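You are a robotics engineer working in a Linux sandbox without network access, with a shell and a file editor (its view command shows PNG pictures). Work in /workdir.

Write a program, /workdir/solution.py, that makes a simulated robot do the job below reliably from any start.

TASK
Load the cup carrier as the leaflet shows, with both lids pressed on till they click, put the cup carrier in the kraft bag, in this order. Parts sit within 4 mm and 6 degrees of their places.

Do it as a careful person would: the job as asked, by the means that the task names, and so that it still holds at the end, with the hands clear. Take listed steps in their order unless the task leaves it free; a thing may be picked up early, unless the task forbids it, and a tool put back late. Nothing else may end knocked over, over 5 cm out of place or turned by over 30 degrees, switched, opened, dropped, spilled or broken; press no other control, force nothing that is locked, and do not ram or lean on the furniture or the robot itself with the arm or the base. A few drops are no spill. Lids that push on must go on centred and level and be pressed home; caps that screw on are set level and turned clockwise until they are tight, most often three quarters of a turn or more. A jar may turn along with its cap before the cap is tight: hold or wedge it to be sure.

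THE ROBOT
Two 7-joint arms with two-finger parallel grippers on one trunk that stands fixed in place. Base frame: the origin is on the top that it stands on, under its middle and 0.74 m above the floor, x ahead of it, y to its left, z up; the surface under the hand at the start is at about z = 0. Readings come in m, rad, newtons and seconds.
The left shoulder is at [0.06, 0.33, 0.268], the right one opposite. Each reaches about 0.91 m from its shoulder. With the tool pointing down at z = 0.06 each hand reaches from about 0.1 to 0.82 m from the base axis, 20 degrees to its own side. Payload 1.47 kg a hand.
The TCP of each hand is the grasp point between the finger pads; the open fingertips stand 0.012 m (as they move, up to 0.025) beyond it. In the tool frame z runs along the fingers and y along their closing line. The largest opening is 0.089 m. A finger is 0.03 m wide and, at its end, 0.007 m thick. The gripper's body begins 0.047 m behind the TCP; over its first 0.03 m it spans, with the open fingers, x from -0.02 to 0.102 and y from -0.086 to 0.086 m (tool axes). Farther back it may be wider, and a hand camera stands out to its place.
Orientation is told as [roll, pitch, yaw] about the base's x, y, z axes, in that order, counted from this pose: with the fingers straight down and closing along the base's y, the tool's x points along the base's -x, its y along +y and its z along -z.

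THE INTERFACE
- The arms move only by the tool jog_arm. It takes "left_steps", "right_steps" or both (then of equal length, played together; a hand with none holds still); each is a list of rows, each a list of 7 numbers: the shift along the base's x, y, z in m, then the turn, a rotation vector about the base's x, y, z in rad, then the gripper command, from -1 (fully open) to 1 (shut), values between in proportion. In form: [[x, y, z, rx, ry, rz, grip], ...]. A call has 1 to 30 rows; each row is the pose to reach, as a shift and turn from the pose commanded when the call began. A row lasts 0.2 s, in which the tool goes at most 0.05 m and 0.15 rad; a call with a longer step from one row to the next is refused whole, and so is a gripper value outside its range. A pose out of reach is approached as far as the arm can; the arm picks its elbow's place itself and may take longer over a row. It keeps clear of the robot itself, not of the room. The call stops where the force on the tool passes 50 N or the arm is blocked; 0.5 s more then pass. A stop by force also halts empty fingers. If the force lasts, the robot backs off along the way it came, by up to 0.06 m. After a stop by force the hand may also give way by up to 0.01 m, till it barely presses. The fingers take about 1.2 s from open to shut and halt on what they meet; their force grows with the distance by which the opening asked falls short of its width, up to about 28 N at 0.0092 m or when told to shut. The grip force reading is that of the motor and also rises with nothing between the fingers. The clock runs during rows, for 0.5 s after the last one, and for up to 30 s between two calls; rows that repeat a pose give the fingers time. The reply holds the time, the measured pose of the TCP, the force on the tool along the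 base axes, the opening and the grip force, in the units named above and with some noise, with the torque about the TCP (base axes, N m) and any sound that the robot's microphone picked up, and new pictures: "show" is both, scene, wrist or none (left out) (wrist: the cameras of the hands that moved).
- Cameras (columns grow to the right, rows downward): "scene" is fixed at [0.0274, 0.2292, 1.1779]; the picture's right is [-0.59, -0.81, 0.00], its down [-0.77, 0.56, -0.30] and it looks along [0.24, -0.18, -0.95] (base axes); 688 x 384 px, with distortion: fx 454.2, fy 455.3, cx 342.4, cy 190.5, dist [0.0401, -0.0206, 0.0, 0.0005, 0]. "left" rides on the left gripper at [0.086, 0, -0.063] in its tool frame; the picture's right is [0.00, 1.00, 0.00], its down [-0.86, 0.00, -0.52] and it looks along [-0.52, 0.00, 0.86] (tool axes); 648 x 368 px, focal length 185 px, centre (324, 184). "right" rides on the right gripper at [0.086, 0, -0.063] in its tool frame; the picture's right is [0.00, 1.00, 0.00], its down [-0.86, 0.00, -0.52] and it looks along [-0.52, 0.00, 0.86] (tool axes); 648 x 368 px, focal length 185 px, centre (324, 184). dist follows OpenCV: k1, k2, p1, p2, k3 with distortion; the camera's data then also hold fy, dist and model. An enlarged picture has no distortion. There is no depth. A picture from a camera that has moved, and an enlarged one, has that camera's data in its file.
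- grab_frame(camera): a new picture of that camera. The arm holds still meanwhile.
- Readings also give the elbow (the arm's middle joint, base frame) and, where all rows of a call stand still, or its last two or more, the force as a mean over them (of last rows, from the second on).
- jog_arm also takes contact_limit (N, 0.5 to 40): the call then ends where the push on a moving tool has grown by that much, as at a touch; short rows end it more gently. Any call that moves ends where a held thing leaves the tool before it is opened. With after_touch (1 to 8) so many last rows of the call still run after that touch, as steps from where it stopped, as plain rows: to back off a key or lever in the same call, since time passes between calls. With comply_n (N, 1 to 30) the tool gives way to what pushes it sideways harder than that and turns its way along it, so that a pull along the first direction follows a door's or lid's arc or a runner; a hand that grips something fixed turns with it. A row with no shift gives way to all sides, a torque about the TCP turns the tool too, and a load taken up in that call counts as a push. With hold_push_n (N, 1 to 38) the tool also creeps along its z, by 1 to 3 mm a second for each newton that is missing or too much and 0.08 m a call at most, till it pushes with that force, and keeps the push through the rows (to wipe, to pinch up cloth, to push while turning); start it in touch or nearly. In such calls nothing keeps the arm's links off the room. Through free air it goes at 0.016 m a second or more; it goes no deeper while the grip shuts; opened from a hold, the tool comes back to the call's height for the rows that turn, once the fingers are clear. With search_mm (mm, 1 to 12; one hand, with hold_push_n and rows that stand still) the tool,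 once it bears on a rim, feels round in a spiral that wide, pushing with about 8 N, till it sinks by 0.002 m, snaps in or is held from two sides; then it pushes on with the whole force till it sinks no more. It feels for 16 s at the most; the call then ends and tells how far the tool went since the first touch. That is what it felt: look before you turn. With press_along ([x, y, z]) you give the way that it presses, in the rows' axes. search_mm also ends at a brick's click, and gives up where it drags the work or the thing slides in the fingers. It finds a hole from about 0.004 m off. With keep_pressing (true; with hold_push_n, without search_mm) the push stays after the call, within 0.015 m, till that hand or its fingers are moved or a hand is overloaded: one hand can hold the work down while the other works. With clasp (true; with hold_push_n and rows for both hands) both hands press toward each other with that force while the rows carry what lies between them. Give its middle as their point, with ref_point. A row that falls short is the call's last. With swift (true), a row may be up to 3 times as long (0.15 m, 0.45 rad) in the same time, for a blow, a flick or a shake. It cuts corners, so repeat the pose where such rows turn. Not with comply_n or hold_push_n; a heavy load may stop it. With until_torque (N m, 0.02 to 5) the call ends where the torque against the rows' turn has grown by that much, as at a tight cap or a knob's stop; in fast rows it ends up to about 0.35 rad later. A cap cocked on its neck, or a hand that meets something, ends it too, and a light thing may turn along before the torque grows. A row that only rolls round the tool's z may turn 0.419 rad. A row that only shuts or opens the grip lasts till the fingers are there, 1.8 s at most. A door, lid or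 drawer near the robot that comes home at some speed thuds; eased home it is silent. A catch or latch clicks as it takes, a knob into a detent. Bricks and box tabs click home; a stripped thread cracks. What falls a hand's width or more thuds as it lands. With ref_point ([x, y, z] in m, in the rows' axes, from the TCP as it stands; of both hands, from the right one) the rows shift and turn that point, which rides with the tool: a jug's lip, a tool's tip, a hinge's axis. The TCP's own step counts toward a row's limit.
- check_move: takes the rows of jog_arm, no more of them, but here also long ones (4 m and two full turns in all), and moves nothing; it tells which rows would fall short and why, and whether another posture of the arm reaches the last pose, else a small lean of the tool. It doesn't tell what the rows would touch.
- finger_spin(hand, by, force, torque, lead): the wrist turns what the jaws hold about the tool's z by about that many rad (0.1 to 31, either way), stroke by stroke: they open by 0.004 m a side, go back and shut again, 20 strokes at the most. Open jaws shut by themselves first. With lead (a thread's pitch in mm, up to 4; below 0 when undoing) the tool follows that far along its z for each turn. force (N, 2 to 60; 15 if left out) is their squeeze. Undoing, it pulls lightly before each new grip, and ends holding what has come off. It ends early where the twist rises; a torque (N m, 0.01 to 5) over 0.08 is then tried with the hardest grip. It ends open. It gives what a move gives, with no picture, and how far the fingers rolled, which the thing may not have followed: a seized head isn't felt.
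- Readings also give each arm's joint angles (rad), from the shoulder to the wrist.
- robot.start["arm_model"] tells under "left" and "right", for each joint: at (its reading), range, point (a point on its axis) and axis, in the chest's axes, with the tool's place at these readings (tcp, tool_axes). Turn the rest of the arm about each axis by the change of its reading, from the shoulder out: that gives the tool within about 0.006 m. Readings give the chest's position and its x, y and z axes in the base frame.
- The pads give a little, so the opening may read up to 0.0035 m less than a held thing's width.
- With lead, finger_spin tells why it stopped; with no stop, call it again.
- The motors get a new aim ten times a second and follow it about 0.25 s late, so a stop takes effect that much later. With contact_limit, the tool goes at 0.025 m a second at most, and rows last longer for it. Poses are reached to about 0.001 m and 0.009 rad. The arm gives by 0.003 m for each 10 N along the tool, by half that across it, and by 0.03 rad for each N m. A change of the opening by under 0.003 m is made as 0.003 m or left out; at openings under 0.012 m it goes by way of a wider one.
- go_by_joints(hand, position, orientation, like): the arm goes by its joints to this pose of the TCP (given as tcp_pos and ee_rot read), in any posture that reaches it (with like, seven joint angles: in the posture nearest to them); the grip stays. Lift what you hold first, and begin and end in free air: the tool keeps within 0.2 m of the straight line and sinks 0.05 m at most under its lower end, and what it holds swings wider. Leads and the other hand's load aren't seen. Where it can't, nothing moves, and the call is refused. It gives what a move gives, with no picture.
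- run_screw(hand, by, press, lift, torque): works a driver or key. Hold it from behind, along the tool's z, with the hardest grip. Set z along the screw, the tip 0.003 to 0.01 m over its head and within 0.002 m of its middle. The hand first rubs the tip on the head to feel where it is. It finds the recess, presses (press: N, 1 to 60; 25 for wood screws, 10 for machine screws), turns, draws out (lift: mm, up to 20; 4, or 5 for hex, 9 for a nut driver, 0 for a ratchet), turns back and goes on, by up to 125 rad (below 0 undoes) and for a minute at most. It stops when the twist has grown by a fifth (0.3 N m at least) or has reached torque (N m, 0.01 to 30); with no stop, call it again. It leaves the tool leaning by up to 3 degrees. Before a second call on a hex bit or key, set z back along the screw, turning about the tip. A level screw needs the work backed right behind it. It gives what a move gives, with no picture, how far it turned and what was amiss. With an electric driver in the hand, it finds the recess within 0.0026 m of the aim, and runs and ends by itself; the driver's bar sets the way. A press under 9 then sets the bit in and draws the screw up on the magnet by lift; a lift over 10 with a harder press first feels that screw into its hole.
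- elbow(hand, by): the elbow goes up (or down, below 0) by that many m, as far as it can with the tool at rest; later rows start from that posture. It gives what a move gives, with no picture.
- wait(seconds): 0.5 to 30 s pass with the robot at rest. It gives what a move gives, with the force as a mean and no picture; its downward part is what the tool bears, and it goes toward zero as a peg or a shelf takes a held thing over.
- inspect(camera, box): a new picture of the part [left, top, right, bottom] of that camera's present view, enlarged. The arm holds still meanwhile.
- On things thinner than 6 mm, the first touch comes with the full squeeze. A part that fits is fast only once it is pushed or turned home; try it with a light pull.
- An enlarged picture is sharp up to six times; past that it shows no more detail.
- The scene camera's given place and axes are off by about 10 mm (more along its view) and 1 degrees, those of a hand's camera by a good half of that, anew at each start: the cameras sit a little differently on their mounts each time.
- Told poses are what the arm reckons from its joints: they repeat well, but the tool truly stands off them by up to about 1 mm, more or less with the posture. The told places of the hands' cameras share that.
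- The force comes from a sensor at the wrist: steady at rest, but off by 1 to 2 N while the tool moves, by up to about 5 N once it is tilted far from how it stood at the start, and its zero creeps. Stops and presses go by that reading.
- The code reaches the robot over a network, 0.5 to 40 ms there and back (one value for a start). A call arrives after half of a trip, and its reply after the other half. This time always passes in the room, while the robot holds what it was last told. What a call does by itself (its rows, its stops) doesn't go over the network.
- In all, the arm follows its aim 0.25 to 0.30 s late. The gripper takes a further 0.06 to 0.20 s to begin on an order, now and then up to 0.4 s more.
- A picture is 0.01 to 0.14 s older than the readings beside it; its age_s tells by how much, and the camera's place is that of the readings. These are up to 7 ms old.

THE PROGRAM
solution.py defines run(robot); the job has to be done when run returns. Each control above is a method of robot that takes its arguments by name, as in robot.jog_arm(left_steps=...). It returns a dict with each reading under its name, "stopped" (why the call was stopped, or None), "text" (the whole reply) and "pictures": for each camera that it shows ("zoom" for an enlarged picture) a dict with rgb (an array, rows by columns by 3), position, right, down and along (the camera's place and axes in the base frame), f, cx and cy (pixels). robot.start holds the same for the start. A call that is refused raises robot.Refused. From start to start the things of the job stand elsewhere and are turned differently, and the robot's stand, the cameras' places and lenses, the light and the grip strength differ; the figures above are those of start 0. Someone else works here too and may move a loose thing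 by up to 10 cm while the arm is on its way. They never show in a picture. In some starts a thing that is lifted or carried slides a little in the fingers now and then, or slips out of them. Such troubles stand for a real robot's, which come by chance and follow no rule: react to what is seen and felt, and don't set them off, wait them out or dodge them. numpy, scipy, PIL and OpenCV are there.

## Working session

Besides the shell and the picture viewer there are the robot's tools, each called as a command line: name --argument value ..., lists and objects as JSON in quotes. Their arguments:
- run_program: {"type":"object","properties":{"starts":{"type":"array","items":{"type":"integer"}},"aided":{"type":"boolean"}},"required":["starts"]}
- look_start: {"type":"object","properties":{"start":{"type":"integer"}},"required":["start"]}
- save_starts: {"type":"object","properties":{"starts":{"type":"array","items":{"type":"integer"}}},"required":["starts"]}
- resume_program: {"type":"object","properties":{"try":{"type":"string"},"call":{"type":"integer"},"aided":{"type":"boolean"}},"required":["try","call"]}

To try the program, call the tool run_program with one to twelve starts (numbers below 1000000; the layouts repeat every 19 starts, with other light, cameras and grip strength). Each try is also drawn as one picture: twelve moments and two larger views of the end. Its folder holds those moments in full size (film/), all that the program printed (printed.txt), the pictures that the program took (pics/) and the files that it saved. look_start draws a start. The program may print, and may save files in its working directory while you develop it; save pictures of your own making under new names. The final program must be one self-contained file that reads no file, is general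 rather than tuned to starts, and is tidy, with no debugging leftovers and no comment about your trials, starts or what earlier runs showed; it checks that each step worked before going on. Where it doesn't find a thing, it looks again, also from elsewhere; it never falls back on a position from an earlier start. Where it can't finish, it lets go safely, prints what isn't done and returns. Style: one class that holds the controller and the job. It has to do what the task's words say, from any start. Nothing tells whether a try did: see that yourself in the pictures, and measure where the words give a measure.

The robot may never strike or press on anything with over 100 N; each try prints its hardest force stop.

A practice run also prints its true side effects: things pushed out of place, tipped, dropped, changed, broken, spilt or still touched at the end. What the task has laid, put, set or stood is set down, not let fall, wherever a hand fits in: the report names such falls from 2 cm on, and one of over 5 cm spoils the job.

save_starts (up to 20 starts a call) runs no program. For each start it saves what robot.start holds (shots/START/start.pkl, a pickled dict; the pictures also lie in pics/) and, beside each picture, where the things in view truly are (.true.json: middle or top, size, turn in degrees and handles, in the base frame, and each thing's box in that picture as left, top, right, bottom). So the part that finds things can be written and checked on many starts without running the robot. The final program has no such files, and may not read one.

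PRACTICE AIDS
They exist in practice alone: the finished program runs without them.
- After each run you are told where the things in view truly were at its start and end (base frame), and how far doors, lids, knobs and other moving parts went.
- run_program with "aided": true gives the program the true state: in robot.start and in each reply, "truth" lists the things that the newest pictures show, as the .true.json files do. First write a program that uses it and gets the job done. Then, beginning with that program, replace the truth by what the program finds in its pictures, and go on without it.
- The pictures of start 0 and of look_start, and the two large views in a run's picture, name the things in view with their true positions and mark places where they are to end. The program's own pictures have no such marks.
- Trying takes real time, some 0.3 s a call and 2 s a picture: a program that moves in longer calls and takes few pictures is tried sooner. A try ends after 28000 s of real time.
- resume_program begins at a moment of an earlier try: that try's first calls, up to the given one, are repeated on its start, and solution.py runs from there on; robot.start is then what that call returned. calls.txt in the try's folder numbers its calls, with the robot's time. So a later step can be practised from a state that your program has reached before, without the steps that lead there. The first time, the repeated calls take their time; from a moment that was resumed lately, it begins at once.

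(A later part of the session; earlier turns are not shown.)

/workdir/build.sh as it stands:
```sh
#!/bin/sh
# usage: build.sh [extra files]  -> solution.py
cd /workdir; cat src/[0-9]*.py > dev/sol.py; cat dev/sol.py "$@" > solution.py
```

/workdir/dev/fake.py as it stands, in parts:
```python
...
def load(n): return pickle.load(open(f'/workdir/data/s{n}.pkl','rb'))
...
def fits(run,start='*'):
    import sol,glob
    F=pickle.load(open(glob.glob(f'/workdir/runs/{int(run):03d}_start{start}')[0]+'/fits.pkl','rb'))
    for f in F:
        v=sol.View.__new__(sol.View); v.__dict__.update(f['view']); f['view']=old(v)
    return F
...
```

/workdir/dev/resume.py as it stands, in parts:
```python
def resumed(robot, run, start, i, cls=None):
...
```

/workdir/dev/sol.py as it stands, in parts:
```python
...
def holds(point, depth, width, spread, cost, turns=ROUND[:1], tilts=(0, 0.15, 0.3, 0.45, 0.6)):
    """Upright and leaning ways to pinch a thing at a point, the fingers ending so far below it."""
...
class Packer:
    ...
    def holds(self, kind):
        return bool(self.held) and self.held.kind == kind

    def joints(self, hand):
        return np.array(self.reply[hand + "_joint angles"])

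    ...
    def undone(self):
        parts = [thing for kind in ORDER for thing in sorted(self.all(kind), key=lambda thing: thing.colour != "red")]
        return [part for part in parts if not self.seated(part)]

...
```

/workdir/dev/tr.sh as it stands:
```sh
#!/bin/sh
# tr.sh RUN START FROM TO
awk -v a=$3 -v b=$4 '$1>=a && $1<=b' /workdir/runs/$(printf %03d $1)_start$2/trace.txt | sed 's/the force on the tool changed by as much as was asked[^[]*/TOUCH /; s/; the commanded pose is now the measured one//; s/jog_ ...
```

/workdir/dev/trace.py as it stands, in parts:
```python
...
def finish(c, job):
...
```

run_program --starts '[133,135,136,124,125,126,127,128,129,130]' --aided true

```text
start 133: the program ran to its end; ended at 600 s after 423 calls; force stops 0; side effects: none; picture: runs/056_start133/film.png
truly, at the start (base frame, m): cup carrier middle [0.266, -0.155, 0.089], turned -20.0 degrees; black tea cup middle [0.265, 0.016, 0.058], turned -67.0 degrees; syrup vial middle [0.437, 0.349, 0.035], turned 159.0 degrees; green tea cup middle [0.176, 0.115, 0.058], turned 2.0 degrees; syrup vial middle [0.171, 0.26, 0.035], turned -115.0 degrees; paper-wrapped straw middle [0.409, 0.272, 0.08], turned -74.0 degrees; paper-wrapped straw middle [0.361, 0.258, 0.08], turned -74.0 degrees; napkin bundle middle [0.289, 0.238, 0.05], turned -164.0 degrees; sip lid middle [0.406, 0.027, 0.01], turned -129.0 degrees; sip lid middle [0.007, 0.131, 0.01], turned -161.0 degrees; kraft bag middle [0.259, -0.41, 0.075]
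truly, at the end (base frame, m): cup carrier middle [0.269, -0.412, 0.089], turned -90.0 degrees; black tea cup middle [0.251, -0.359, 0.07], turned -7.0 degrees; syrup vial middle [0.306, -0.363, 0.047], turned -127.0 degrees; green tea cup middle [0.251, -0.464, 0.07], turned 4.0 degrees; syrup vial middle [0.306, -0.46, 0.047], turned -176.0 degrees; paper-wrapped straw middle [0.307, -0.332, 0.087], turned 59.0 degrees; paper-wrapped straw middle [0.305, -0.491, 0.087], turned 45.0 degrees; napkin bundle middle [0.306, -0.412, 0.057], turned -90.0 degrees; sip lid middle [0.251, -0.464, 0.132], turned 177.0 degrees; sip lid middle [0.251, -0.359, 0.132], turned 93.0 degrees; kraft bag middle [0.255, -0.408, 0.071]
find again lid 230

start 135: the program ran to its end; ended at 674 s after 441 calls; force stops 0; side effects: none; picture: runs/056_start135/film.png
truly, at the start (base frame, m): cup carrier middle [0.355, 0.156, 0.089], turned 92.0 degrees; black tea cup middle [0.358, 0.468, 0.058], turned -86.0 degrees; syrup vial middle [0.149, 0.658, 0.035], turned 158.0 degrees; green tea cup middle [0.271, 0.47, 0.058], turned -2.0 degrees; syrup vial middle [0.083, 0.692, 0.035], turned 158.0 degrees; paper-wrapped straw middle [0.19, 0.447, 0.08], turned -117.0 degrees; paper-wrapped straw middle [0.145, 0.469, 0.08], turned -117.0 degrees; napkin bundle middle [0.078, 0.503, 0.05], turned 153.0 degrees; sip lid middle [0.236, 0.059, 0.01], turned -91.0 degrees; sip lid middle [0.146, 0.244, 0.01], turned 157.0 degrees; kraft bag middle [0.259, -0.11, 0.075]
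truly, at the end (base frame, m): cup carrier middle [0.267, -0.11, 0.089], turned -90.0 degrees; black tea cup middle [0.25, -0.057, 0.07], turned 45.0 degrees; syrup vial middle [0.304, -0.159, 0.047], turned -8.0 degrees; green tea cup middle [0.251, -0.162, 0.07], turned -165.0 degrees; syrup vial middle [0.304, -0.06, 0.047], turned 68.0 degrees; paper-wrapped straw middle [0.304, -0.029, 0.087], turned -60.0 degrees; paper-wrapped straw middle [0.305, -0.19, 0.087], turned -120.0 degrees; napkin bundle middle [0.306, -0.109, 0.057], turned 90.0 degrees; sip lid middle [0.25, -0.057, 0.132], turned 103.0 degrees; sip lid middle [0.251, -0.162, 0.132], turned -68.0 degrees; kraft bag middle [0.257, -0.11, 0.075]
shifted carrier 281
shifted carrier 397

start 136: the program ran to its end; ended at 654 s after 445 calls; force stops 0; side effects: none; picture: runs/056_start136/film.png
truly, at the start (base frame, m): cup carrier middle [0.237, 0.211, 0.089], turned 16.0 degrees; black tea cup middle [0.408, 0.359, 0.058], turned -55.0 degrees; syrup vial middle [0.078, 0.554, 0.035], turned 159.0 degrees; green tea cup middle [0.302, 0.668, 0.058], turned -52.0 degrees; syrup vial middle [0.129, 0.588, 0.035], turned 80.0 degrees; paper-wrapped straw middle [0.357, 0.529, 0.08], turned -59.0 degrees; paper-wrapped straw middle [0.314, 0.503, 0.08], turned -59.0 degrees; napkin bundle middle [0.25, 0.464, 0.05], turned -149.0 degrees; sip lid middle [0.177, 0.356, 0.01], turned -164.0 degrees; sip lid middle [0.078, 0.682, 0.01], turned 15.0 degrees; kraft bag middle [0.259, -0.11, 0.075]
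truly, at the end (base frame, m): cup carrier middle [0.267, -0.109, 0.089], turned -90.0 degrees; black tea cup middle [0.251, -0.056, 0.07], turned 125.0 degrees; syrup vial middle [0.304, -0.158, 0.047], turned -6.0 degrees; green tea cup middle [0.252, -0.161, 0.07], turned -112.0 degrees; syrup vial middle [0.304, -0.06, 0.047], turned 140.0 degrees; paper-wrapped straw middle [0.304, -0.028, 0.087], turned -150.0 degrees; paper-wrapped straw middle [0.304, -0.188, 0.087], turned -105.0 degrees; napkin bundle middle [0.305, -0.108, 0.057], turned 90.0 degrees; sip lid middle [0.252, -0.161, 0.132], turned 90.0 degrees; sip lid middle [0.251, -0.056, 0.132], turned -45.0 degrees; kraft bag middle [0.26, -0.113, 0.071]
truly, parts that move: light switch rocker turns from -7 (shut) to 7 (open) degrees: 7 at the start, 7 to 7 on the way, 7 at the end
shifted carrier 168
shifted carrier 391

start 124: the program ran to its end; ended at 591 s after 418 calls; force stops 0; side effects: none; picture: runs/056_start124/film.png
truly, at the start (base frame, m): cup carrier middle [0.189, -0.148, 0.089], turned 74.0 degrees; black tea cup middle [0.345, -0.001, 0.058], turned 6.0 degrees; syrup vial middle [0.166, 0.313, 0.035], turned 154.0 degrees; green tea cup middle [0.413, 0.236, 0.058], turned 28.0 degrees; syrup vial middle [0.106, 0.05, 0.035], turned 164.0 degrees; paper-wrapped straw middle [0.293, 0.249, 0.08], turned -85.0 degrees; paper-wrapped straw middle [0.243, 0.245, 0.08], turned -85.0 degrees; napkin bundle middle [0.168, 0.238, 0.05], turned -175.0 degrees; sip lid middle [0.326, 0.11, 0.01], turned 15.0 degrees; sip lid middle [0.396, 0.383, 0.01], turned -28.0 degrees; kraft bag middle [0.259, -0.41, 0.075]
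truly, at the end (base frame, m): cup carrier middle [0.269, -0.41, 0.089], turned -90.0 degrees; black tea cup middle [0.251, -0.357, 0.07], turned 51.0 degrees; syrup vial middle [0.306, -0.36, 0.047], turned 168.0 degrees; green tea cup middle [0.251, -0.462, 0.07], turned 43.0 degrees; syrup vial middle [0.305, -0.458, 0.047], turned 66.0 degrees; paper-wrapped straw middle [0.306, -0.329, 0.087], turned -90.0 degrees; paper-wrapped straw middle [0.305, -0.49, 0.087], turned 45.0 degrees; napkin bundle middle [0.306, -0.409, 0.057], turned -90.0 degrees; sip lid middle [0.251, -0.357, 0.132], turned 75.0 degrees; sip lid middle [0.251, -0.462, 0.132], turned 167.0 degrees; kraft bag middle [0.257, -0.41, 0.071]

start 125: the program ran to its end; ended at 644 s after 465 calls; force stops 0; side effects: none; picture: runs/056_start125/film.png
truly, at the start (base frame, m): cup carrier middle [0.228, 0.077, 0.089], turned -47.0 degrees; black tea cup middle [0.245, 0.263, 0.058], turned 172.0 degrees; syrup vial middle [0.437, 0.378, 0.035], turned -9.0 degrees; green tea cup middle [0.373, 0.625, 0.058], turned -21.0 degrees; syrup vial middle [0.018, 0.601, 0.035], turned -83.0 degrees; paper-wrapped straw middle [0.35, 0.42, 0.08], turned -108.0 degrees; paper-wrapped straw middle [0.302, 0.435, 0.08], turned -108.0 degrees; napkin bundle middle [0.231, 0.458, 0.05], turned 162.0 degrees; sip lid middle [0.346, 0.337, 0.01], turned -175.0 degrees; sip lid middle [0.352, 0.246, 0.01], turned 175.0 degrees; kraft bag middle [0.259, -0.21, 0.075]
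truly, at the end (base frame, m): cup carrier middle [0.269, -0.21, 0.089], turned -90.0 degrees; black tea cup middle [0.253, -0.157, 0.07], turned 158.0 degrees; syrup vial middle [0.306, -0.161, 0.047], turned 170.0 degrees; green tea cup middle [0.251, -0.263, 0.07], turned 117.0 degrees; syrup vial middle [0.306, -0.258, 0.047], turned 101.0 degrees; paper-wrapped straw middle [0.305, -0.13, 0.087], turned 150.0 degrees; paper-wrapped straw middle [0.306, -0.291, 0.087], turned -105.0 degrees; napkin bundle middle [0.306, -0.211, 0.057], turned 90.0 degrees; sip lid middle [0.251, -0.263, 0.132], turned 50.0 degrees; sip lid middle [0.253, -0.157, 0.132], turned 55.0 degrees; kraft bag middle [0.259, -0.211, 0.075]
find again cup 215

start 126: the program ran to its end; ended at 804 s after 566 calls; force stops 0; side effects: none; picture: runs/056_start126/film.png
truly, at the start (base frame, m): cup carrier middle [0.287, -0.255, 0.089], turned 128.0 degrees; black tea cup middle [0.278, -0.087, 0.058], turned -111.0 degrees; syrup vial middle [0.387, 0.254, 0.035], turned -139.0 degrees; syrup vial middle [0.31, 0.237, 0.035], turned -160.0 degrees; paper-wrapped straw middle [0.376, 0.142, 0.08], turned -75.0 degrees; paper-wrapped straw middle [0.328, 0.128, 0.08], turned -75.0 degrees; napkin bundle middle [0.255, 0.109, 0.05], turned -165.0 degrees; sip lid middle [0.089, -0.165, 0.01], turned -157.0 degrees; sip lid middle [0.119, 0.044, 0.01], turned -6.0 degrees; kraft bag middle [0.259, -0.51, 0.075]
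truly, at the end (base frame, m): cup carrier middle [0.265, -0.509, 0.089], turned -91.0 degrees; black tea cup middle [0.249, -0.457, 0.07], turned -143.0 degrees; syrup vial middle [0.301, -0.559, 0.047], turned 145.0 degrees; green tea cup middle [0.249, -0.561, 0.07], turned 63.0 degrees; syrup vial middle [0.303, -0.46, 0.047], turned 64.0 degrees; paper-wrapped straw middle [0.305, -0.43, 0.087], turned -106.0 degrees; paper-wrapped straw middle [0.301, -0.59, 0.087], turned -151.0 degrees; napkin bundle middle [0.303, -0.509, 0.057], turned 87.0 degrees; sip lid middle [0.248, -0.561, 0.132], turned -53.0 degrees; sip lid middle [0.249, -0.457, 0.132], turned 84.0 degrees; kraft bag middle [0.26, -0.508, 0.071]
shifted carrier 151
find again cup 237
find again lid 263
find again lid 292
find again cup 330

start 127: the program ran to its end; ended at 746 s after 502 calls; force stops 0; side effects: none; picture: runs/056_start127/film.png
truly, at the start (base frame, m): cup carrier middle [0.264, 0.013, 0.089], turned -171.0 degrees; black tea cup middle [0.386, 0.186, 0.058], turned -62.0 degrees; syrup vial middle [0.12, 0.574, 0.035], turned 135.0 degrees; green tea cup middle [0.26, 0.252, 0.058], turned -32.0 degrees; syrup vial middle [0.381, 0.425, 0.035], turned 130.0 degrees; paper-wrapped straw middle [0.287, 0.444, 0.08], turned -69.0 degrees; paper-wrapped straw middle [0.241, 0.426, 0.08], turned -69.0 degrees; napkin bundle middle [0.17, 0.399, 0.05], turned -159.0 degrees; sip lid middle [0.061, 0.158, 0.01], turned 154.0 degrees; sip lid middle [0.233, 0.561, 0.01], turned -73.0 degrees; kraft bag middle [0.259, -0.21, 0.075]
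truly, at the end (base frame, m): cup carrier middle [0.268, -0.209, 0.089], turned -90.0 degrees; black tea cup middle [0.251, -0.157, 0.07], turned -31.0 degrees; syrup vial middle [0.306, -0.258, 0.047], turned -29.0 degrees; green tea cup middle [0.251, -0.26, 0.07], turned -15.0 degrees; syrup vial middle [0.305, -0.16, 0.047], turned -140.0 degrees; paper-wrapped straw middle [0.305, -0.129, 0.087], turned 60.0 degrees; paper-wrapped straw middle [0.305, -0.289, 0.087], turned -105.0 degrees; napkin bundle middle [0.305, -0.209, 0.057], turned 90.0 degrees; sip lid middle [0.251, -0.26, 0.132], turned -85.0 degrees; sip lid middle [0.251, -0.157, 0.132], turned 90.0 degrees; kraft bag middle [0.257, -0.211, 0.071]
shifted carrier 146
find again lid 257
A straw was not seen to stand upright in its hole.

start 128: the program ran to its end; ended at 619 s after 438 calls; force stops 0; side effects: none; picture: runs/056_start128/film.png
truly, at the start (base frame, m): cup carrier middle [0.147, -0.124, 0.089], turned -70.0 degrees; black tea cup middle [0.356, -0.148, 0.058], turned -57.0 degrees; syrup vial middle [0.409, 0.314, 0.035], turned 92.0 degrees; green tea cup middle [0.4, 0.098, 0.058], turned -91.0 degrees; syrup vial middle [0.158, 0.175, 0.035], turned 84.0 degrees; paper-wrapped straw middle [0.346, 0.248, 0.08], turned -88.0 degrees; paper-wrapped straw middle [0.296, 0.246, 0.08], turned -88.0 degrees; napkin bundle middle [0.221, 0.244, 0.05], turned -178.0 degrees; sip lid middle [0.24, 0.091, 0.01], turned -64.0 degrees; sip lid middle [0.242, 0.346, 0.01], turned -102.0 degrees; kraft bag middle [0.259, -0.41, 0.075]; leaflet middle [0.563, -0.078, 0.133], turned -92.0 degrees
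truly, at the end (base frame, m): cup carrier middle [0.264, -0.411, 0.089], turned -90.0 degrees; black tea cup middle [0.247, -0.36, 0.07], turned -82.0 degrees; syrup vial middle [0.301, -0.461, 0.047], turned 33.0 degrees; green tea cup middle [0.248, -0.462, 0.07], turned -61.0 degrees; syrup vial middle [0.301, -0.362, 0.047], turned -156.0 degrees; paper-wrapped straw middle [0.302, -0.331, 0.087], turned 59.0 degrees; paper-wrapped straw middle [0.302, -0.491, 0.087], turned -151.0 degrees; napkin bundle middle [0.301, -0.411, 0.057], turned -90.0 degrees; sip lid middle [0.248, -0.462, 0.132], turned -154.0 degrees; sip lid middle [0.247, -0.36, 0.132], turned -133.0 degrees; kraft bag middle [0.261, -0.41, 0.07]

start 129: the program ran to its end; ended at 543 s after 388 calls; force stops 0; side effects: none; picture: runs/056_start129/film.png
truly, at the start (base frame, m): cup carrier middle [0.263, 0.04, 0.089], turned 14.0 degrees; black tea cup middle [0.247, 0.243, 0.058], turned -111.0 degrees; syrup vial middle [0.198, 0.162, 0.035], turned -136.0 degrees; green tea cup middle [0.21, 0.573, 0.058], turned -101.0 degrees; syrup vial middle [0.283, 0.525, 0.035], turned 47.0 degrees; paper-wrapped straw middle [0.423, 0.398, 0.08], turned -84.0 degrees; paper-wrapped straw middle [0.373, 0.393, 0.08], turned -84.0 degrees; napkin bundle middle [0.299, 0.384, 0.05], turned -174.0 degrees; sip lid middle [0.409, 0.18, 0.01], turned -40.0 degrees; sip lid middle [0.131, 0.434, 0.01], turned 46.0 degrees; kraft bag middle [0.259, -0.21, 0.075]
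truly, at the end (base frame, m): cup carrier middle [0.268, -0.209, 0.089], turned -90.0 degrees; black tea cup middle [0.251, -0.156, 0.07], turned 99.0 degrees; syrup vial middle [0.305, -0.16, 0.047], turned 13.0 degrees; green tea cup middle [0.252, -0.261, 0.07], turned 168.0 degrees; syrup vial middle [0.305, -0.258, 0.047], turned -73.0 degrees; paper-wrapped straw middle [0.305, -0.129, 0.087], turned 29.0 degrees; paper-wrapped straw middle [0.305, -0.289, 0.087], turned 90.0 degrees; napkin bundle middle [0.304, -0.21, 0.057], turned 90.0 degrees; sip lid middle [0.252, -0.261, 0.132], turned 20.0 degrees; sip lid middle [0.251, -0.156, 0.132], turned -105.0 degrees; kraft bag middle [0.259, -0.212, 0.07]
truly, parts that move: light switch rocker turns from -7 (shut) to 7 (open) degrees: 7 at the start, 7 to 7 on the way, 7 at the end

start 130: the program ran to its end; ended at 593 s after 420 calls; force stops 0; side effects: none; picture: runs/056_start130/film.png
truly, at the start (base frame, m): cup carrier middle [0.228, 0.124, 0.089], turned -20.0 degrees; black tea cup middle [0.317, 0.302, 0.058], turned -23.0 degrees; syrup vial middle [0.17, 0.686, 0.035], turned 77.0 degrees; green tea cup middle [0.346, 0.521, 0.058], turned 14.0 degrees; syrup vial middle [0.339, 0.388, 0.035], turned -17.0 degrees; paper-wrapped straw middle [0.269, 0.51, 0.08], turned -89.0 degrees; paper-wrapped straw middle [0.219, 0.509, 0.08], turned -89.0 degrees; napkin bundle middle [0.144, 0.508, 0.05], turned -179.0 degrees; sip lid middle [0.213, 0.359, 0.01], turned -163.0 degrees; sip lid middle [-0.008, 0.576, 0.01], turned -157.0 degrees; kraft bag middle [0.259, -0.11, 0.075]
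truly, at the end (base frame, m): cup carrier middle [0.268, -0.111, 0.089], turned -90.0 degrees; black tea cup middle [0.25, -0.058, 0.07], turned -69.0 degrees; green tea cup middle [0.25, -0.162, 0.07], turned -122.0 degrees; syrup vial middle [0.304, -0.062, 0.047], turned -168.0 degrees; paper-wrapped straw middle [0.305, -0.03, 0.087], turned 30.0 degrees; paper-wrapped straw middle [0.304, -0.191, 0.087], turned -135.0 degrees; napkin bundle middle [0.303, -0.111, 0.057], turned 90.0 degrees; sip lid middle [0.25, -0.162, 0.132], turned 92.0 degrees; sip lid middle [0.25, -0.058, 0.132], turned -23.0 degrees; kraft bag middle [0.254, -0.108, 0.071]
truly, parts that move: light switch rocker turns from -7 (shut) to 7 (open) degrees: 7 at the start, 7 to 7 on the way, 7 at the end
find again lid 234
```

```bash
cd /workdir && grep -n "STRAIGHTEN" runs/056_start1*/trace.txt | cut -c1-100; dev/tr.sh 56 127 400 510 | tail -70
```

```text
runs/056_start124/trace.txt:95: 348   461 STRAIGHTEN True 5 calls
runs/056_start124/trace.txt:98: 353   468 STRAIGHTEN True 5 calls
runs/056_start124/trace.txt:110: 386   548 STRAIGHTEN False 5 calls
runs/056_start124/trace.txt:113: 396   562 STRAIGHTEN False 10 calls
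runs/056_start124/trace.txt:116: 406   575 STRAIGHTEN False 10 calls
runs/056_start124/trace.txt:119: 411   579 STRAIGHTEN True 5 calls
runs/056_start124/trace.txt:122: 416   586 STRAIGHTEN True 5 calls
runs/056_start125/trace.txt:103: 377   486 STRAIGHTEN True 5 calls
runs/056_start125/trace.txt:106: 382   492 STRAIGHTEN True 5 calls
runs/056_start125/trace.txt:118: 418   578 STRAIGHTEN False 5 calls
runs/056_start125/trace.txt:121: 428   592 STRAIGHTEN False 10 calls
runs/056_start125/trace.txt:124: 433   596 STRAIGHTEN True 5 calls
runs/056_start125/trace.txt:127: 438   602 STRAIGHTEN False 5 calls
runs/056_start125/trace.txt:130: 448   619 STRAIGHTEN False 10 calls
runs/056_start125/trace.txt:133: 458   633 STRAIGHTEN False 10 calls
runs/056_start125/trace.txt:136: 463   638 STRAIGHTEN True 5 calls
runs/056_start126/trace.txt:132: 507   697 STRAIGHTEN True 5 calls
runs/056_start126/trace.txt:135: 512   705 STRAIGHTEN True 5 calls
runs/056_start126/trace.txt:147: 544   775 STRAIGHTEN True 5 calls
runs/056_start126/trace.txt:150: 549   780 STRAIGHTEN False 5 calls
runs/056_start126/trace.txt:153: 559   796 STRAIGHTEN False 10 calls
runs/056_start126/trace.txt:156: 564   800 STRAIGHTEN True 5 calls
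runs/056_start127/trace.txt:112: 404   578 STRAIGHTEN True 5 calls
runs/056_start127/trace.txt:115: 409   586 STRAIGHTEN True 5 calls
runs/056_start127/trace.txt:127: 445   669 STRAIGHTEN False 5 calls
runs/056_start127/trace.txt:130: 455   684 STRAIGHTEN False 10 calls
runs/056_start127/trace.txt:133: 460   688 STRAIGHTEN False 5 calls
runs/056_start127/trace.txt:136: 470   703 STRAIGHTEN False 10 calls
runs/056_start127/trace.txt:139: 475   708 STRAIGHTEN False 5 calls
runs/056_start127/trace.txt:142: 485   722 STRAIGHTEN False 10 calls
runs/056_start127/trace.txt:145: 495   734 STRAIGHTEN False 10 calls
runs/056_start127/trace.txt:148: 500   740 STRAIGHTEN True 5 calls
runs/056_start128/trace.txt:94: 349   461 STRAIGHTEN True 6 calls
runs/056_start128/trace.txt:97: 355   471 STRAIGHTEN True 6 calls
runs/056_start128/trace.txt:109: 391   554 STRAIGHTEN False 5 calls
runs/056_start128/trace.txt:112: 401   568 STRAIGHTEN False 10 calls
runs/056_start128/trace.txt:115: 406   572 STRAIGHTEN True 5 calls
runs/056_start128/trace.txt:118: 411   580 STRAIGHTEN False 5 calls
runs/056_start128/trace.txt:121: 421   595 STRAIGHTEN False 10 calls
runs/056_start128/trace.txt:124: 431   609 STRAIGHTEN False 10 calls
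runs/056_start128/trace.txt:127: 436   614 STRAIGHTEN True 5 calls
runs/056_start129/trace.txt:94: 339   439 STRAIGHTEN True 5 calls
runs/056_start129/trace.txt:97: 344   445 STRAIGHTEN True 5 calls
runs/056_start129/trace.txt:109: 381   529 STRAIGHTEN True 5 calls
runs/056_start129/trace.txt:112: 386   536 STRAIGHTEN True 5 calls
runs/056_start130/trace.txt:103: 372   488 STRAIGHTEN True 5 calls
runs/056_start130/trace.txt:106: 377   493 STRAIGHTEN True 5 calls
runs/056_start130/trace.txt:118: 413   580 STRAIGHTEN True 5 calls
runs/056_start130/trace.txt:121: 418   586 STRAIGHTEN True 5 calls
runs/056_start133/trace.txt:103: 375   498 STRAIGHTEN True 5 calls
runs/056_start133/trace.txt:106: 380   506 STRAIGHTEN True 5 calls
runs/056_start133/trace.txt:117: 416   589 STRAIGHTEN True 5 calls
runs/056_start133/trace.txt:120: 421   595 STRAIGHTEN True 5 calls
runs/056_start135/trace.txt:104: 368   519 STRAIGHTEN True 5 calls
runs/056_start135/trace.txt:107: 373   525 STRAIGHTEN True 5 calls
runs/056_start135/trace.txt:128: 433   659 STRAIGHTEN True 5 calls
runs/056_start135/trace.txt:131: 438   666 STRAIGHTEN True 5 calls
runs/056_start136/trace.txt:103: 362   487 STRAIGHTEN True 5 calls
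runs/056_start136/trace.txt:106: 367   493 STRAIGHTEN True 5 calls
runs/056_start136/trace.txt:127: 432   637 STRAIGHTEN False 10 calls
runs/056_start136/trace.txt:130: 437   642 STRAIGHTEN True 5 calls
runs/056_start136/trace.txt:133: 442   647 STRAIGHTEN True 5 calls
 404   578    fit#151 multi straw q 0.88 err [ 1.  -0.2 -0. ] tilt 1.1/0
 404   578 STRAIGHTEN True 5 calls
 404   578   snap#13 straighten
 409   586    fit#152 multi straw q 0.77 err [ 0.3 -0.1 -0.4] tilt 0.4/0
 409   586 STRAIGHTEN True 5 calls
 409   586   snap#14 advance carrier
 409   586 TAKE carrier right lean 17 margins 1.00 0.90 [241.3  60.5  -0. ] -> bag
 418   603    fit#155 zoom carrier q 0.74 n 121 d [-0.1 -0.1 -0.1] [-0. -0. -0.] err [ 0.1  0.  -0.6] tilt 0.0/0
 422   607    fit#157 zoom carrier q 0.66 n 113 d [ 0.1 -0.  -0.2] [0. 0. 0.] err [ 0.2 -0.  -0.7] tilt 0.0/0
 426   622 PUT carrier bag width 0.0059
 433   647    fit#158 HELD carrier q 0.64 d [0.2 0.1 0. ] [ 0.1  0.  -0. ] err [ 0.3  0.1 -0.4] tilt 0.2/0
 435   659    stop row 30 (right hand): TOUCH [] [ 250.1 -210.3  174.9] [-0.1, 0.0, -5.9] 0.0059
 440   664    fit#160 zoom carrier q 0.61 n 102 d [ 0.9  0.3 -1.9] [-0.   0.  -0.2] err [ 0.8  0.1 -1.4] tilt 0.0/0
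 440   664   done [13.3  0.3  1. ] lean 0.0
 440   664   snap#15 straighten
 445   669    fit#161 multi straw q 0.77 err [ 1.3 -0.2  0.6] tilt 4.3/5
 445   669 STRAIGHTEN False 5 calls
 445   669   snap#16 straighten
 450   675    fit#162 multi straw q 0.81 err [1.1 0.  0.6] tilt 5.1/5
 455   684 STRAIGHTEN False 10 calls
 455   684   snap#17 straighten
 460   688    fit#163 multi straw q 0.80 err [ 1.5 -0.1  0.7] tilt 2.9/4
 460   688 STRAIGHTEN False 5 calls
 460   688   snap#18 straighten
 465   694    fit#164 multi straw q 0.73 err [ 0.9 -0.1  0.8] tilt 3.9/4
 470   703 STRAIGHTEN False 10 calls
 470   703   snap#19 straighten
 475   708    fit#165 multi straw q 0.77 err [ 0.4 -1.1  0.6] tilt 4.5/5
 475   708 STRAIGHTEN False 5 calls
 475   708   snap#20 straighten
 480   712    fit#166 multi straw q 0.69 err [-0.3 -0.5  0.6] tilt 4.9/5
 485   722 STRAIGHTEN False 10 calls
 485   722   snap#21 straighten
 490   725    fit#167 multi straw q 0.69 err [ 0.1 -0.3  0.6] tilt 4.3/4
 495   734 STRAIGHTEN False 10 calls
 495   734   snap#22 straighten
 500   740    fit#168 multi straw q 0.79 err [ 0.9 -0.1  0.6] tilt 0.5/0
 500   740 STRAIGHTEN True 5 calls
```

```bash
cd /workdir && cat > /tmp/t30.py <<'E'
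import pickle,sys,numpy as np
for a in sys.argv[1:]:
    r,s=a.split(':')
    F=pickle.load(open(f'runs/{int(r):03d}_start{s}/fits.pkl','rb'))
    print(a)
    last=None
    idx=[i for i,f in enumerate(F) if f['kind']=='carrier' and f['leeway'][1]==0.00015]
    for f in F[idx[-1]-3:idx[-1]+4]:
        if f['call']==last: continue
        last=f['call']
        T=f['truth']
        c=[t for t in T if t['name']=='cup carrier']
        print('  ',f['call'],f['kind'],[(np.round(np.array(t['centre'])*1e3).tolist(),t.get('tilt')) for t in T if 'wrapped' in t['name']], c and (np.round(np.array(c[0]['centre'])*1e3).tolist(),c[0].get('tilt')))
E
python3 /tmp/t30.py 56:124 56:125 56:126 56:127 56:128 56:136 56:129 56:130 56:133 56:135; tail -30 runs/056_start127/calls.txt | cut -c1-150 | head -5; sed -n 420,442p runs/056_start127/calls.txt | cut -c1-220
```

```text
56:124
   361 bag [([134.0, -218.0, 87.0], 0), ([180.0, -63.0, 87.0], 0)] ([192.0, -151.0, 89.0], 0)
   362 carrier [([134.0, -218.0, 87.0], 0), ([180.0, -63.0, 87.0], 0)] ([192.0, -151.0, 89.0], 0)
   374 carrier [([293.0, -333.0, 353.0], 4), ([299.0, -490.0, 353.0], 5)] ([257.0, -409.0, 354.0], 0)
   380 bag [([306.0, -329.0, 87.0], 0), ([310.0, -490.0, 87.0], 5)] ([269.0, -410.0, 89.0], 0)
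   381 carrier [([306.0, -329.0, 87.0], 0), ([310.0, -490.0, 87.0], 5)] ([269.0, -410.0, 89.0], 0)
   386 straw [([306.0, -329.0, 87.0], 0), ([310.0, -490.0, 87.0], 5)] ([269.0, -410.0, 89.0], 0)
56:125
   394 bag [([201.0, 158.0, 87.0], 0), ([311.0, 41.0, 87.0], 0)] ([229.0, 75.0, 89.0], 0)
   395 carrier [([201.0, 158.0, 87.0], 0), ([311.0, 41.0, 87.0], 0)] ([229.0, 75.0, 89.0], 0)
   406 carrier [([296.0, -132.0, 349.0], 6), ([296.0, -291.0, 348.0], 5)] ([255.0, -211.0, 351.0], 2)
   412 bag [([309.0, -132.0, 87.0], 4), ([309.0, -288.0, 87.0], 4)] ([268.0, -210.0, 89.0], 0)
   413 carrier [([309.0, -132.0, 87.0], 4), ([309.0, -288.0, 87.0], 4)] ([268.0, -210.0, 89.0], 0)
   418 straw [([310.0, -132.0, 87.0], 4), ([309.0, -288.0, 87.0], 4)] ([269.0, -210.0, 89.0], 0)
56:126
   517 carrier [([429.0, -214.0, 87.0], 0), ([272.0, -256.0, 87.0], 0)] ([341.0, -199.0, 89.0], 0)
   520 carrier [([429.0, -214.0, 87.0], 0), ([272.0, -256.0, 87.0], 0)] ([341.0, -199.0, 89.0], 0)
   521 carrier [([429.0, -214.0, 87.0], 0), ([272.0, -256.0, 87.0], 0)] ([341.0, -199.0, 89.0], 0)
   532 carrier [([294.0, -434.0, 354.0], 5), ([293.0, -590.0, 352.0], 1)] ([257.0, -509.0, 355.0], 1)
   538 bag [([298.0, -428.0, 87.0], 6), ([300.0, -590.0, 87.0], 0)] ([265.0, -509.0, 89.0], 0)
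   539 carrier [([298.0, -428.0, 87.0], 6), ([300.0, -590.0, 87.0], 0)] ([265.0, -509.0, 89.0], 0)
   544 straw [([298.0, -428.0, 87.0], 6), ([300.0, -590.0, 87.0], 0)] ([265.0, -509.0, 89.0], 0)
56:127
   418 carrier [([161.0, 97.0, 87.0], 0), ([321.0, 96.0, 87.0], 0)] ([241.0, 60.0, 89.0], 0)
   421 carrier [([161.0, 97.0, 87.0], 0), ([321.0, 96.0, 87.0], 0)] ([241.0, 60.0, 89.0], 0)
   422 carrier [([161.0, 97.0, 87.0], 0), ([321.0, 96.0, 87.0], 0)] ([241.0, 60.0, 89.0], 0)
   433 carrier [([293.0, -130.0, 353.0], 0), ([298.0, -290.0, 353.0], 5)] ([256.0, -210.0, 355.0], 0)
   439 bag [([304.0, -130.0, 87.0], 0), ([310.0, -290.0, 87.0], 5)] ([268.0, -210.0, 89.0], 0)
   440 carrier [([304.0, -130.0, 87.0], 0), ([310.0, -290.0, 87.0], 5)] ([268.0, -210.0, 89.0], 0)
   445 straw [([304.0, -130.0, 87.0], 0), ([310.0, -290.0, 87.0], 5)] ([268.0, -210.0, 89.0], 0)
56:128
   364 carrier [([153.0, -37.0, 87.0], 0), ([208.0, -187.0, 87.0], 0)] ([147.0, -124.0, 89.0], 0)
   367 carrier [([153.0, -37.0, 87.0], 0), ([208.0, -187.0, 87.0], 0)] ([147.0, -124.0, 89.0], 0)
   368 carrier [([153.0, -37.0, 87.0], 0), ([208.0, -187.0, 87.0], 0)] ([147.0, -124.0, 89.0], 0)
   379 carrier [([292.0, -331.0, 353.0], 0), ([291.0, -491.0, 353.0], 0)] ([256.0, -411.0, 355.0], 0)
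   385 bag [([296.0, -329.0, 87.0], 5), ([295.0, -489.0, 87.0], 5)] ([263.0, -411.0, 89.0], 0)
   386 carrier [([296.0, -329.0, 87.0], 5), ([295.0, -489.0, 87.0], 5)] ([263.0, -411.0, 89.0], 0)
   391 straw [([296.0, -329.0, 87.0], 5), ([296.0, -489.0, 87.0], 5)] ([263.0, -411.0, 89.0], 0)
56:136
   400 carrier [([179.0, 196.0, 87.0], 0), ([340.0, 196.0, 87.0], 0)] ([260.0, 160.0, 89.0], 0)
   403 carrier [([179.0, 196.0, 87.0], 0), ([340.0, 196.0, 87.0], 0)] ([260.0, 160.0, 89.0], 0)
   404 carrier [([179.0, 196.0, 87.0], 0), ([340.0, 196.0, 87.0], 0)] ([260.0, 160.0, 89.0], 0)
   415 carrier [([292.0, -30.0, 353.0], 0), ([294.0, -195.0, 353.0], 4)] ([255.0, -111.0, 355.0], 0)
   421 bag [([304.0, -28.0, 87.0], 0), ([308.0, -191.0, 87.0], 4)] ([267.0, -109.0, 89.0], 0)
   422 carrier [([304.0, -28.0, 87.0], 0), ([308.0, -191.0, 87.0], 4)] ([267.0, -109.0, 89.0], 0)
   427 straw [([304.0, -28.0, 87.0], 0), ([308.0, -191.0, 87.0], 4)] ([267.0, -109.0, 89.0], 0)
56:129
   357 bag [([178.0, 57.0, 87.0], 0), ([333.0, 94.0, 87.0], 0)] ([264.0, 39.0, 89.0], 0)
   358 carrier [([178.0, 57.0, 87.0], 0), ([333.0, 94.0, 87.0], 0)] ([264.0, 39.0, 89.0], 0)
   369 carrier [([294.0, -131.0, 354.0], 0), ([293.0, -291.0, 354.0], 0)] ([256.0, -210.0, 355.0], 0)
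   375 bag [([305.0, -129.0, 87.0], 0), ([305.0, -289.0, 87.0], 0)] ([268.0, -209.0, 89.0], 0)
   376 carrier [([305.0, -129.0, 87.0], 0), ([305.0, -289.0, 87.0], 0)] ([268.0, -209.0, 89.0], 0)
   381 straw [([305.0, -129.0, 87.0], 0), ([305.0, -289.0, 87.0], 0)] ([268.0, -209.0, 89.0], 0)
56:130
   389 bag [([164.0, 185.0, 87.0], 0), ([315.0, 129.0, 87.0], 0)] ([227.0, 122.0, 89.0], 0)
   390 carrier [([164.0, 185.0, 87.0], 0), ([315.0, 129.0, 87.0], 0)] ([227.0, 122.0, 89.0], 0)
   401 carrier [([292.0, -30.0, 352.0], 1), ([290.0, -191.0, 352.0], 1)] ([254.0, -111.0, 354.0], 1)
   407 bag [([305.0, -30.0, 87.0], 0), ([304.0, -191.0, 87.0], 0)] ([268.0, -111.0, 89.0], 0)
   408 carrier [([305.0, -30.0, 87.0], 0), ([304.0, -191.0, 87.0], 0)] ([268.0, -111.0, 89.0], 0)
   413 straw [([305.0, -30.0, 87.0], 0), ([304.0, -191.0, 87.0], 0)] ([268.0, -111.0, 89.0], 0)
56:133
   392 bag [([204.0, -94.0, 87.0], 0), ([354.0, -148.0, 87.0], 0)] ([267.0, -155.0, 89.0], 0)
   393 carrier [([204.0, -94.0, 87.0], 0), ([354.0, -148.0, 87.0], 0)] ([267.0, -155.0, 89.0], 0)
   404 carrier [([293.0, -331.0, 353.0], 0), ([292.0, -490.0, 353.0], 0)] ([256.0, -411.0, 355.0], 0)
   410 bag [([307.0, -332.0, 87.0], 0), ([305.0, -491.0, 87.0], 0)] ([269.0, -412.0, 89.0], 0)
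   411 carrier [([307.0, -332.0, 87.0], 0), ([305.0, -491.0, 87.0], 0)] ([269.0, -412.0, 89.0], 0)
   416 straw [([307.0, -332.0, 87.0], 0), ([305.0, -491.0, 87.0], 0)] ([269.0, -412.0, 89.0], 0)
56:135
   406 carrier [([180.0, 197.0, 87.0], 0), ([341.0, 198.0, 87.0], 0)] ([260.0, 161.0, 89.0], 0)
   409 carrier [([180.0, 197.0, 87.0], 0), ([341.0, 198.0, 87.0], 0)] ([260.0, 161.0, 89.0], 0)
   410 carrier [([180.0, 197.0, 87.0], 0), ([341.0, 198.0, 87.0], 0)] ([260.0, 161.0, 89.0], 0)
   421 carrier [([291.0, -30.0, 353.0], 0), ([292.0, -191.0, 353.0], 0)] ([255.0, -110.0, 355.0], 0)
   427 bag [([304.0, -29.0, 87.0], 0), ([305.0, -190.0, 87.0], 0)] ([267.0, -110.0, 89.0], 0)
   428 carrier [([304.0, -29.0, 87.0], 0), ([305.0, -190.0, 87.0], 0)] ([267.0, -110.0, 89.0], 0)
   433 straw [([304.0, -29.0, 87.0], 0), ([305.0, -190.0, 87.0], 0)] ([267.0, -110.0, 89.0], 0)
473 707.5 s wait
474 707.5 s grab_frame
475 707.5 s inspect
476 709.8 s jog_arm
477 711.4 s go_by_joints
420 607.4 s wait
421 607.4 s grab_frame
422 607.4 s inspect
423 609.7 s jog_arm
424 611.2 s jog_arm
425 616.0 s jog_arm
426 622.5 s jog_arm
427 629.1 s jog_arm
428 635.7 s jog_arm
429 639.8 s jog_arm
430 645.7 s jog_arm
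431 646.7 s wait
432 646.7 s grab_frame
433 646.7 s inspect
434 650.5 s jog_arm
435 659.2 s jog_arm
436 660.5 s jog_arm
437 663.0 s jog_arm
438 664.0 s wait
439 664.0 s grab_frame
440 664.0 s inspect
441 667.0 s jog_arm
442 668.2 s go_by_joints
```

```bash
cd /workdir && cat dev/resume.py; cat /tmp/x6.py; grep -n "advance carrier" runs/056_start1*/trace.txt; grep -n "TAKE carrier" runs/056_start1*/trace.txt; grep -n "TAKE carrier.*bag" runs/04[5-9]*/trace.txt runs/050*/trace.txt | cut -c1-130 | tail -40
```

```text
def resumed(robot, run, start, i, cls=None):
    S = pickle.load(open(f'/workdir/runs/{run:03d}_start{start}/snaps.pkl', 'rb'))[i]
    class R:
        start, Refused = S['start'], robot.Refused
        def __getattr__(s, n): return getattr(robot, n)
    c = (cls or Traced)(R())
    c.things = [Thing(k, p, None, col) for k, p, b, col in S['things']]
    for t, (k, p, b, col) in zip(c.things, S['things']): t.base = None if b is None else c.things[b]
    c.reply, c.mounts, c.opening, c.working, c.hover = S['reply'], S['mounts'], S['opening'], S['working'], S['hover']
    c.ground = Delaunay(S['ground']); c.robot.n = S['call']; c.survey = lambda: None
    return c


class Watch(Traced):
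    def call(s, control, **kw):
        super().call(control, **kw)
        if control == 'jog_arm' and (s.holds('carrier') or s.opening[s.working] == 0):
            rows = np.array(kw[s.working + '_steps'])[:, :6]
            T = s.robot.grab_frame(camera=s.working)['truth']
            C = [t for t in T if t['name'] == 'cup carrier']
            print(len(rows), (rows[-1, :3] * 1e3).round(), np.degrees(rows[-1, 3:]).round(), 'F', s.reply[s.working + '_contact_force'], 'c', C and C[0]['tilt'], 's', [t['tilt'] for t in T if 'paper' in t['name']])
    def straighten(s, straw): return True
    def park(s, hand): return True if not s.undone() else super().park(hand)


def run(robot):
    import os
    run_, start, i = map(int, open('/tmp/which').read().split())
    c = resumed(robot, run_, start, i, Watch); finish(c, c.work)


def glide(self, hand, target, step, **options):
    start = self.tool(hand)
    change = np.r_[target[:3, 3] - start[:3, 3], turn_between(start, target)]
    count = int(min(max(np.linalg.norm(change[:3]) / step, np.linalg.norm(change[3:]) / 0.05), 29)) + 1
    shares = np.linspace(0, 1, count + 1)[1:]
    if self.holds('carrier'):
        shares = (1 - np.cos(np.linspace(0, np.pi, min(3 * count, 30) + 1)[1:])) / 2
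    self.jog(hand, np.outer(shares, change), **options)
    return not self.reply["stopped"] and np.linalg.norm(self.tool(hand)[:3, 3] - target[:3, 3]) < 0.003
Packer.glide = glide
_rise = Packer.rise
def rise(self):
    if self.holds('carrier') and self.held.frame[2, 3] < 0.005:
        for _ in range(4):
            self.jog(self.working, np.outer(np.arange(1, 7) * 0.0005, [0, 0, 1, 0, 0, 0]))
    _rise(self)
Packer.rise = rise
runs/056_start124/trace.txt:99: 353   468   snap#11 advance carrier
runs/056_start125/trace.txt:107: 382   492   snap#13 advance carrier
runs/056_start126/trace.txt:136: 512   705   snap#16 advance carrier
runs/056_start127/trace.txt:116: 409   586   snap#14 advance carrier
runs/056_start128/trace.txt:98: 355   471   snap#11 advance carrier
runs/056_start129/trace.txt:98: 344   445   snap#11 advance carrier
runs/056_start130/trace.txt:107: 377   493   snap#13 advance carrier
runs/056_start133/trace.txt:107: 380   506   snap#13 advance carrier
runs/056_start135/trace.txt:108: 373   525   snap#12 advance carrier
runs/056_start135/trace.txt:117: 397   574   snap#13 advance carrier
runs/056_start136/trace.txt:107: 367   493   snap#12 advance carrier
runs/056_start136/trace.txt:116: 391   544   snap#13 advance carrier
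runs/056_start124/trace.txt:100: 353   468 TAKE carrier right lean 17 margins 1.00 0.90 [ 192.7 -151.4   -0. ] -> bag
runs/056_start125/trace.txt:108: 382   492 TAKE carrier right lean 17 margins 1.00 0.90 [230.1  74.5  -0. ] -> bag
runs/056_start126/trace.txt:14: 123   175 TAKE carrier right lean 0 margins 1.00 1.00 [ 286.1 -255.8   -0. ] -> None
runs/056_start126/trace.txt:137: 512   705 TAKE carrier right lean 17 margins 1.00 0.90 [ 342.9 -200.2    0. ] -> bag
runs/056_start127/trace.txt:13: 121   172 TAKE carrier left lean 0 margins 1.00 1.00 [265.6  12.4  -0. ] -> None
runs/056_start127/trace.txt:117: 409   586 TAKE carrier right lean 17 margins 1.00 0.90 [241.3  60.5  -0. ] -> bag
runs/056_start128/trace.txt:99: 355   471 TAKE carrier right lean 17 margins 1.00 0.90 [ 147.4 -124.4   -0. ] -> bag
runs/056_start129/trace.txt:99: 344   445 TAKE carrier right lean 17 margins 1.00 0.90 [264.9  39.3  -0. ] -> bag
runs/056_start130/trace.txt:108: 377   493 TAKE carrier right lean 17 margins 1.00 0.90 [225.4 121.2  -0. ] -> bag
runs/056_start133/trace.txt:108: 380   506 TAKE carrier right lean 17 margins 1.00 0.90 [ 266.5 -154.9   -0. ] -> bag
runs/056_start135/trace.txt:64: 256   342 TAKE carrier left lean 0 margins 1.00 1.00 [354.9 154.8  -0. ] -> None
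runs/056_start135/trace.txt:109: 373   525 TAKE carrier left lean 0 margins 1.00 1.00 [321.2 200.8   0. ] -> None
runs/056_start135/trace.txt:118: 397   574 TAKE carrier right lean 17 margins 1.00 0.90 [260.2 160.2   0. ] -> bag
runs/056_start136/trace.txt:23: 144   202 TAKE carrier left lean 0 margins 1.00 1.00 [236.9 211.2  -0. ] -> None
runs/056_start136/trace.txt:108: 367   493 TAKE carrier left lean 0 margins 1.00 1.00 [380.8 140.2  -0. ] -> None
runs/056_start136/trace.txt:117: 391   544 TAKE carrier right lean 17 margins 1.00 0.90 [259.9 160.4   0. ] -> bag
runs/045_start75/trace.txt:137: 463   554 TAKE carrier right lean 0 margins 1.00 1.00 [ 248.8 -187.9   -0. ] -> bag
runs/045_start79/trace.txt:121: 406   509 TAKE carrier left lean 0 margins 1.00 1.00 [401.4 140.4  -0. ] -> bag
runs/045_start88/trace.txt:120: 425   545 TAKE carrier right lean 0 margins 1.00 1.00 [ 362.3 -199.8    0. ] -> bag
runs/045_start89/trace.txt:132: 445   592 TAKE carrier right lean 0 margins 1.00 1.00 [240.8  59.6   0. ] -> bag
runs/046_start88/trace.txt:2: 425     0 TAKE carrier right lean 0 margins 1.00 1.00 [ 362.3 -199.8    0. ] -> bag
runs/047_start88/trace.txt:2: 425     0 TAKE carrier right lean 0 margins 1.00 1.00 [ 362.3 -199.8    0. ] -> bag
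runs/048_start76/trace.txt:117: 396   488 TAKE carrier right lean 0 margins 1.00 1.00 [ 267.2 -157.3   -0. ] -> bag
runs/048_start77/trace.txt:117: 403   504 TAKE carrier right lean 0 margins 1.00 1.00 [ 316.9 -251.1   -0. ] -> bag
runs/048_start78/trace.txt:143: 469   592 TAKE carrier left lean 0 margins 1.00 1.00 [323.3 200.1   0. ] -> bag
runs/048_start80/trace.txt:135: 433   555 TAKE carrier right lean 0 margins 1.00 1.00 [180.1  42.2   0. ] -> bag
runs/048_start81/trace.txt:119: 396   466 TAKE carrier right lean 0 margins 1.00 1.00 [347.8 -96.3  -0. ] -> bag
runs/048_start82/trace.txt:136: 457   610 TAKE carrier right lean 0 margins 1.00 1.00 [281.1  18.8   0. ] -> bag
runs/048_start83/trace.txt:126: 410   498 TAKE carrier right lean 0 margins 1.00 1.00 [212.5  49.    0. ] -> bag
runs/048_start84/trace.txt:120: 395   494 TAKE carrier right lean 0 margins 1.00 1.00 [ 325.  -205.9   -0. ] -> bag
runs/048_start85/trace.txt:117: 396   478 TAKE carrier right lean 0 margins 1.00 1.00 [ 320.4 -165.6   -0. ] -> bag
runs/048_start86/trace.txt:119: 400   488 TAKE carrier right lean 0 margins 1.00 1.00 [ 189.5 -150.    -0. ] -> bag
runs/048_start87/trace.txt:117: 398   476 TAKE carrier right lean 0 margins 1.00 1.00 [228.9  75.8  -0. ] -> bag
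runs/048_start90/trace.txt:129: 439   535 TAKE carrier right lean 0 margins 1.00 1.00 [ 146.8 -125.6    0. ] -> bag
runs/049_start101/trace.txt:127: 427   573 TAKE carrier right lean 0 margins 1.00 1.00 [280.5  19.    0. ] -> bag
runs/049_start101/trace.txt:137: 471   646 TAKE carrier right lean 0 margins 1.00 1.00 [280.   18.9   0. ] -> bag
runs/049_start102/trace.txt:126: 429   526 TAKE carrier right lean 0 margins 1.00 1.00 [210.7  47.5  -0. ] -> bag
runs/049_start91/trace.txt:126: 420   499 TAKE carrier right lean 0 margins 1.00 1.00 [264.8  38.9  -0. ] -> bag
runs/049_start92/trace.txt:117: 390   455 TAKE carrier left lean 0 margins 1.00 1.00 [229.5 123.8  -0. ] -> bag
runs/049_start93/trace.txt:133: 451   578 TAKE carrier right lean 0 margins 1.00 1.00 [ 202.2 -157.8    0. ] -> bag
runs/049_start94/trace.txt:117: 397   496 TAKE carrier right lean 0 margins 1.00 1.00 [ 247.9 -188.    -0. ] -> bag
runs/049_start95/trace.txt:125: 426   528 TAKE carrier right lean 0 margins 1.00 1.00 [ 266.6 -155.8    0. ] -> bag
runs/049_start96/trace.txt:116: 403   513 TAKE carrier right lean 0 margins 1.00 1.00 [ 316.6 -249.7   -0. ] -> bag
runs/049_start97/trace.txt:127: 419   536 TAKE carrier left lean 0 margins 1.00 1.00 [320.2 221.    0. ] -> bag
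runs/049_start98/trace.txt:127: 417   524 TAKE carrier left lean 0 margins 1.00 1.00 [400.4 138.3   0. ] -> bag
runs/049_start99/trace.txt:127: 396   518 TAKE carrier right lean 0 margins 1.00 1.00 [219.4  82.2   0. ] -> bag
runs/050_start100/trace.txt:123: 417   537 TAKE carrier right lean 0 margins 1.00 1.00 [347.5 -95.5  -0. ] -> bag
runs/050_start103/trace.txt:180: 498   708 TAKE carrier right lean 0 margins 1.00 1.00 [ 324.9 -205.9   -0. ] -> bag
runs/050_start104/trace.txt:114: 424   552 TAKE carrier right lean 0 margins 1.00 1.00 [ 323.4 -163.2   -0. ] -> bag
runs/050_start105/trace.txt:99: 352   471 TAKE carrier right lean 0 margins 1.00 1.00 [ 188.9 -149.6   -0. ] -> bag
runs/050_start106/trace.txt:123: 448   556 TAKE carrier right lean 0 margins 1.00 1.00 [230.2  77.   -0. ] -> bag
runs/050_start107/trace.txt:128: 464   666 TAKE carrier right lean 0 margins 1.00 1.00 [ 341.4 -198.4    0. ] -> bag
runs/050_start109/trace.txt:99: 353   478 TAKE carrier right lean 0 margins 1.00 1.00 [ 147.7 -123.5    0. ] -> bag
runs/050_start110/trace.txt:99: 344   446 TAKE carrier right lean 0 margins 1.00 1.00 [263.1  38.6  -0. ] -> bag
runs/050_start111/trace.txt:108: 374   493 TAKE carrier left lean 0 margins 1.00 1.00 [229.8 123.3  -0. ] -> bag
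runs/050_start113/trace.txt:107: 382   503 TAKE carrier right lean 0 margins 1.00 1.00 [ 252.2 -186.1   -0. ] -> bag
```

```bash
cd /workdir && cat > /tmp/x7.py <<'E'


class Watch(Traced):
    def call(s, control, **kw):
        super().call(control, **kw)
        if control == 'jog_arm' and (s.holds('carrier')):
            rows = np.array(kw[s.working + '_steps'])[:, :6]
            T = s.robot.grab_frame(camera=s.working)['truth']
            C = [t for t in T if t['name'] == 'cup carrier']
            print(len(rows), (rows[-1, :3] * 1e3).round(), np.degrees(rows[-1, 3:]).round(), 'F', s.reply[s.working + '_contact_force'], 'c', C and C[0]['tilt'], 's', [t['tilt'] for t in T if 'paper' in t['name']], s.joints(s.working).round(2).tolist())
    def straighten(s, straw): return True
    def park(s, hand): return True if not s.undone() else super().park(hand)


def run(robot):
    run_, start, i = map(int, open('/tmp/which').read().split())
    c = resumed(robot, run_, start, i, Watch); finish(c, c.work)
E
echo 56 124 11 > /tmp/which; ./build.sh dev/trace.py dev/resume.py /tmp/x7.py
```

```text
(no output)
```

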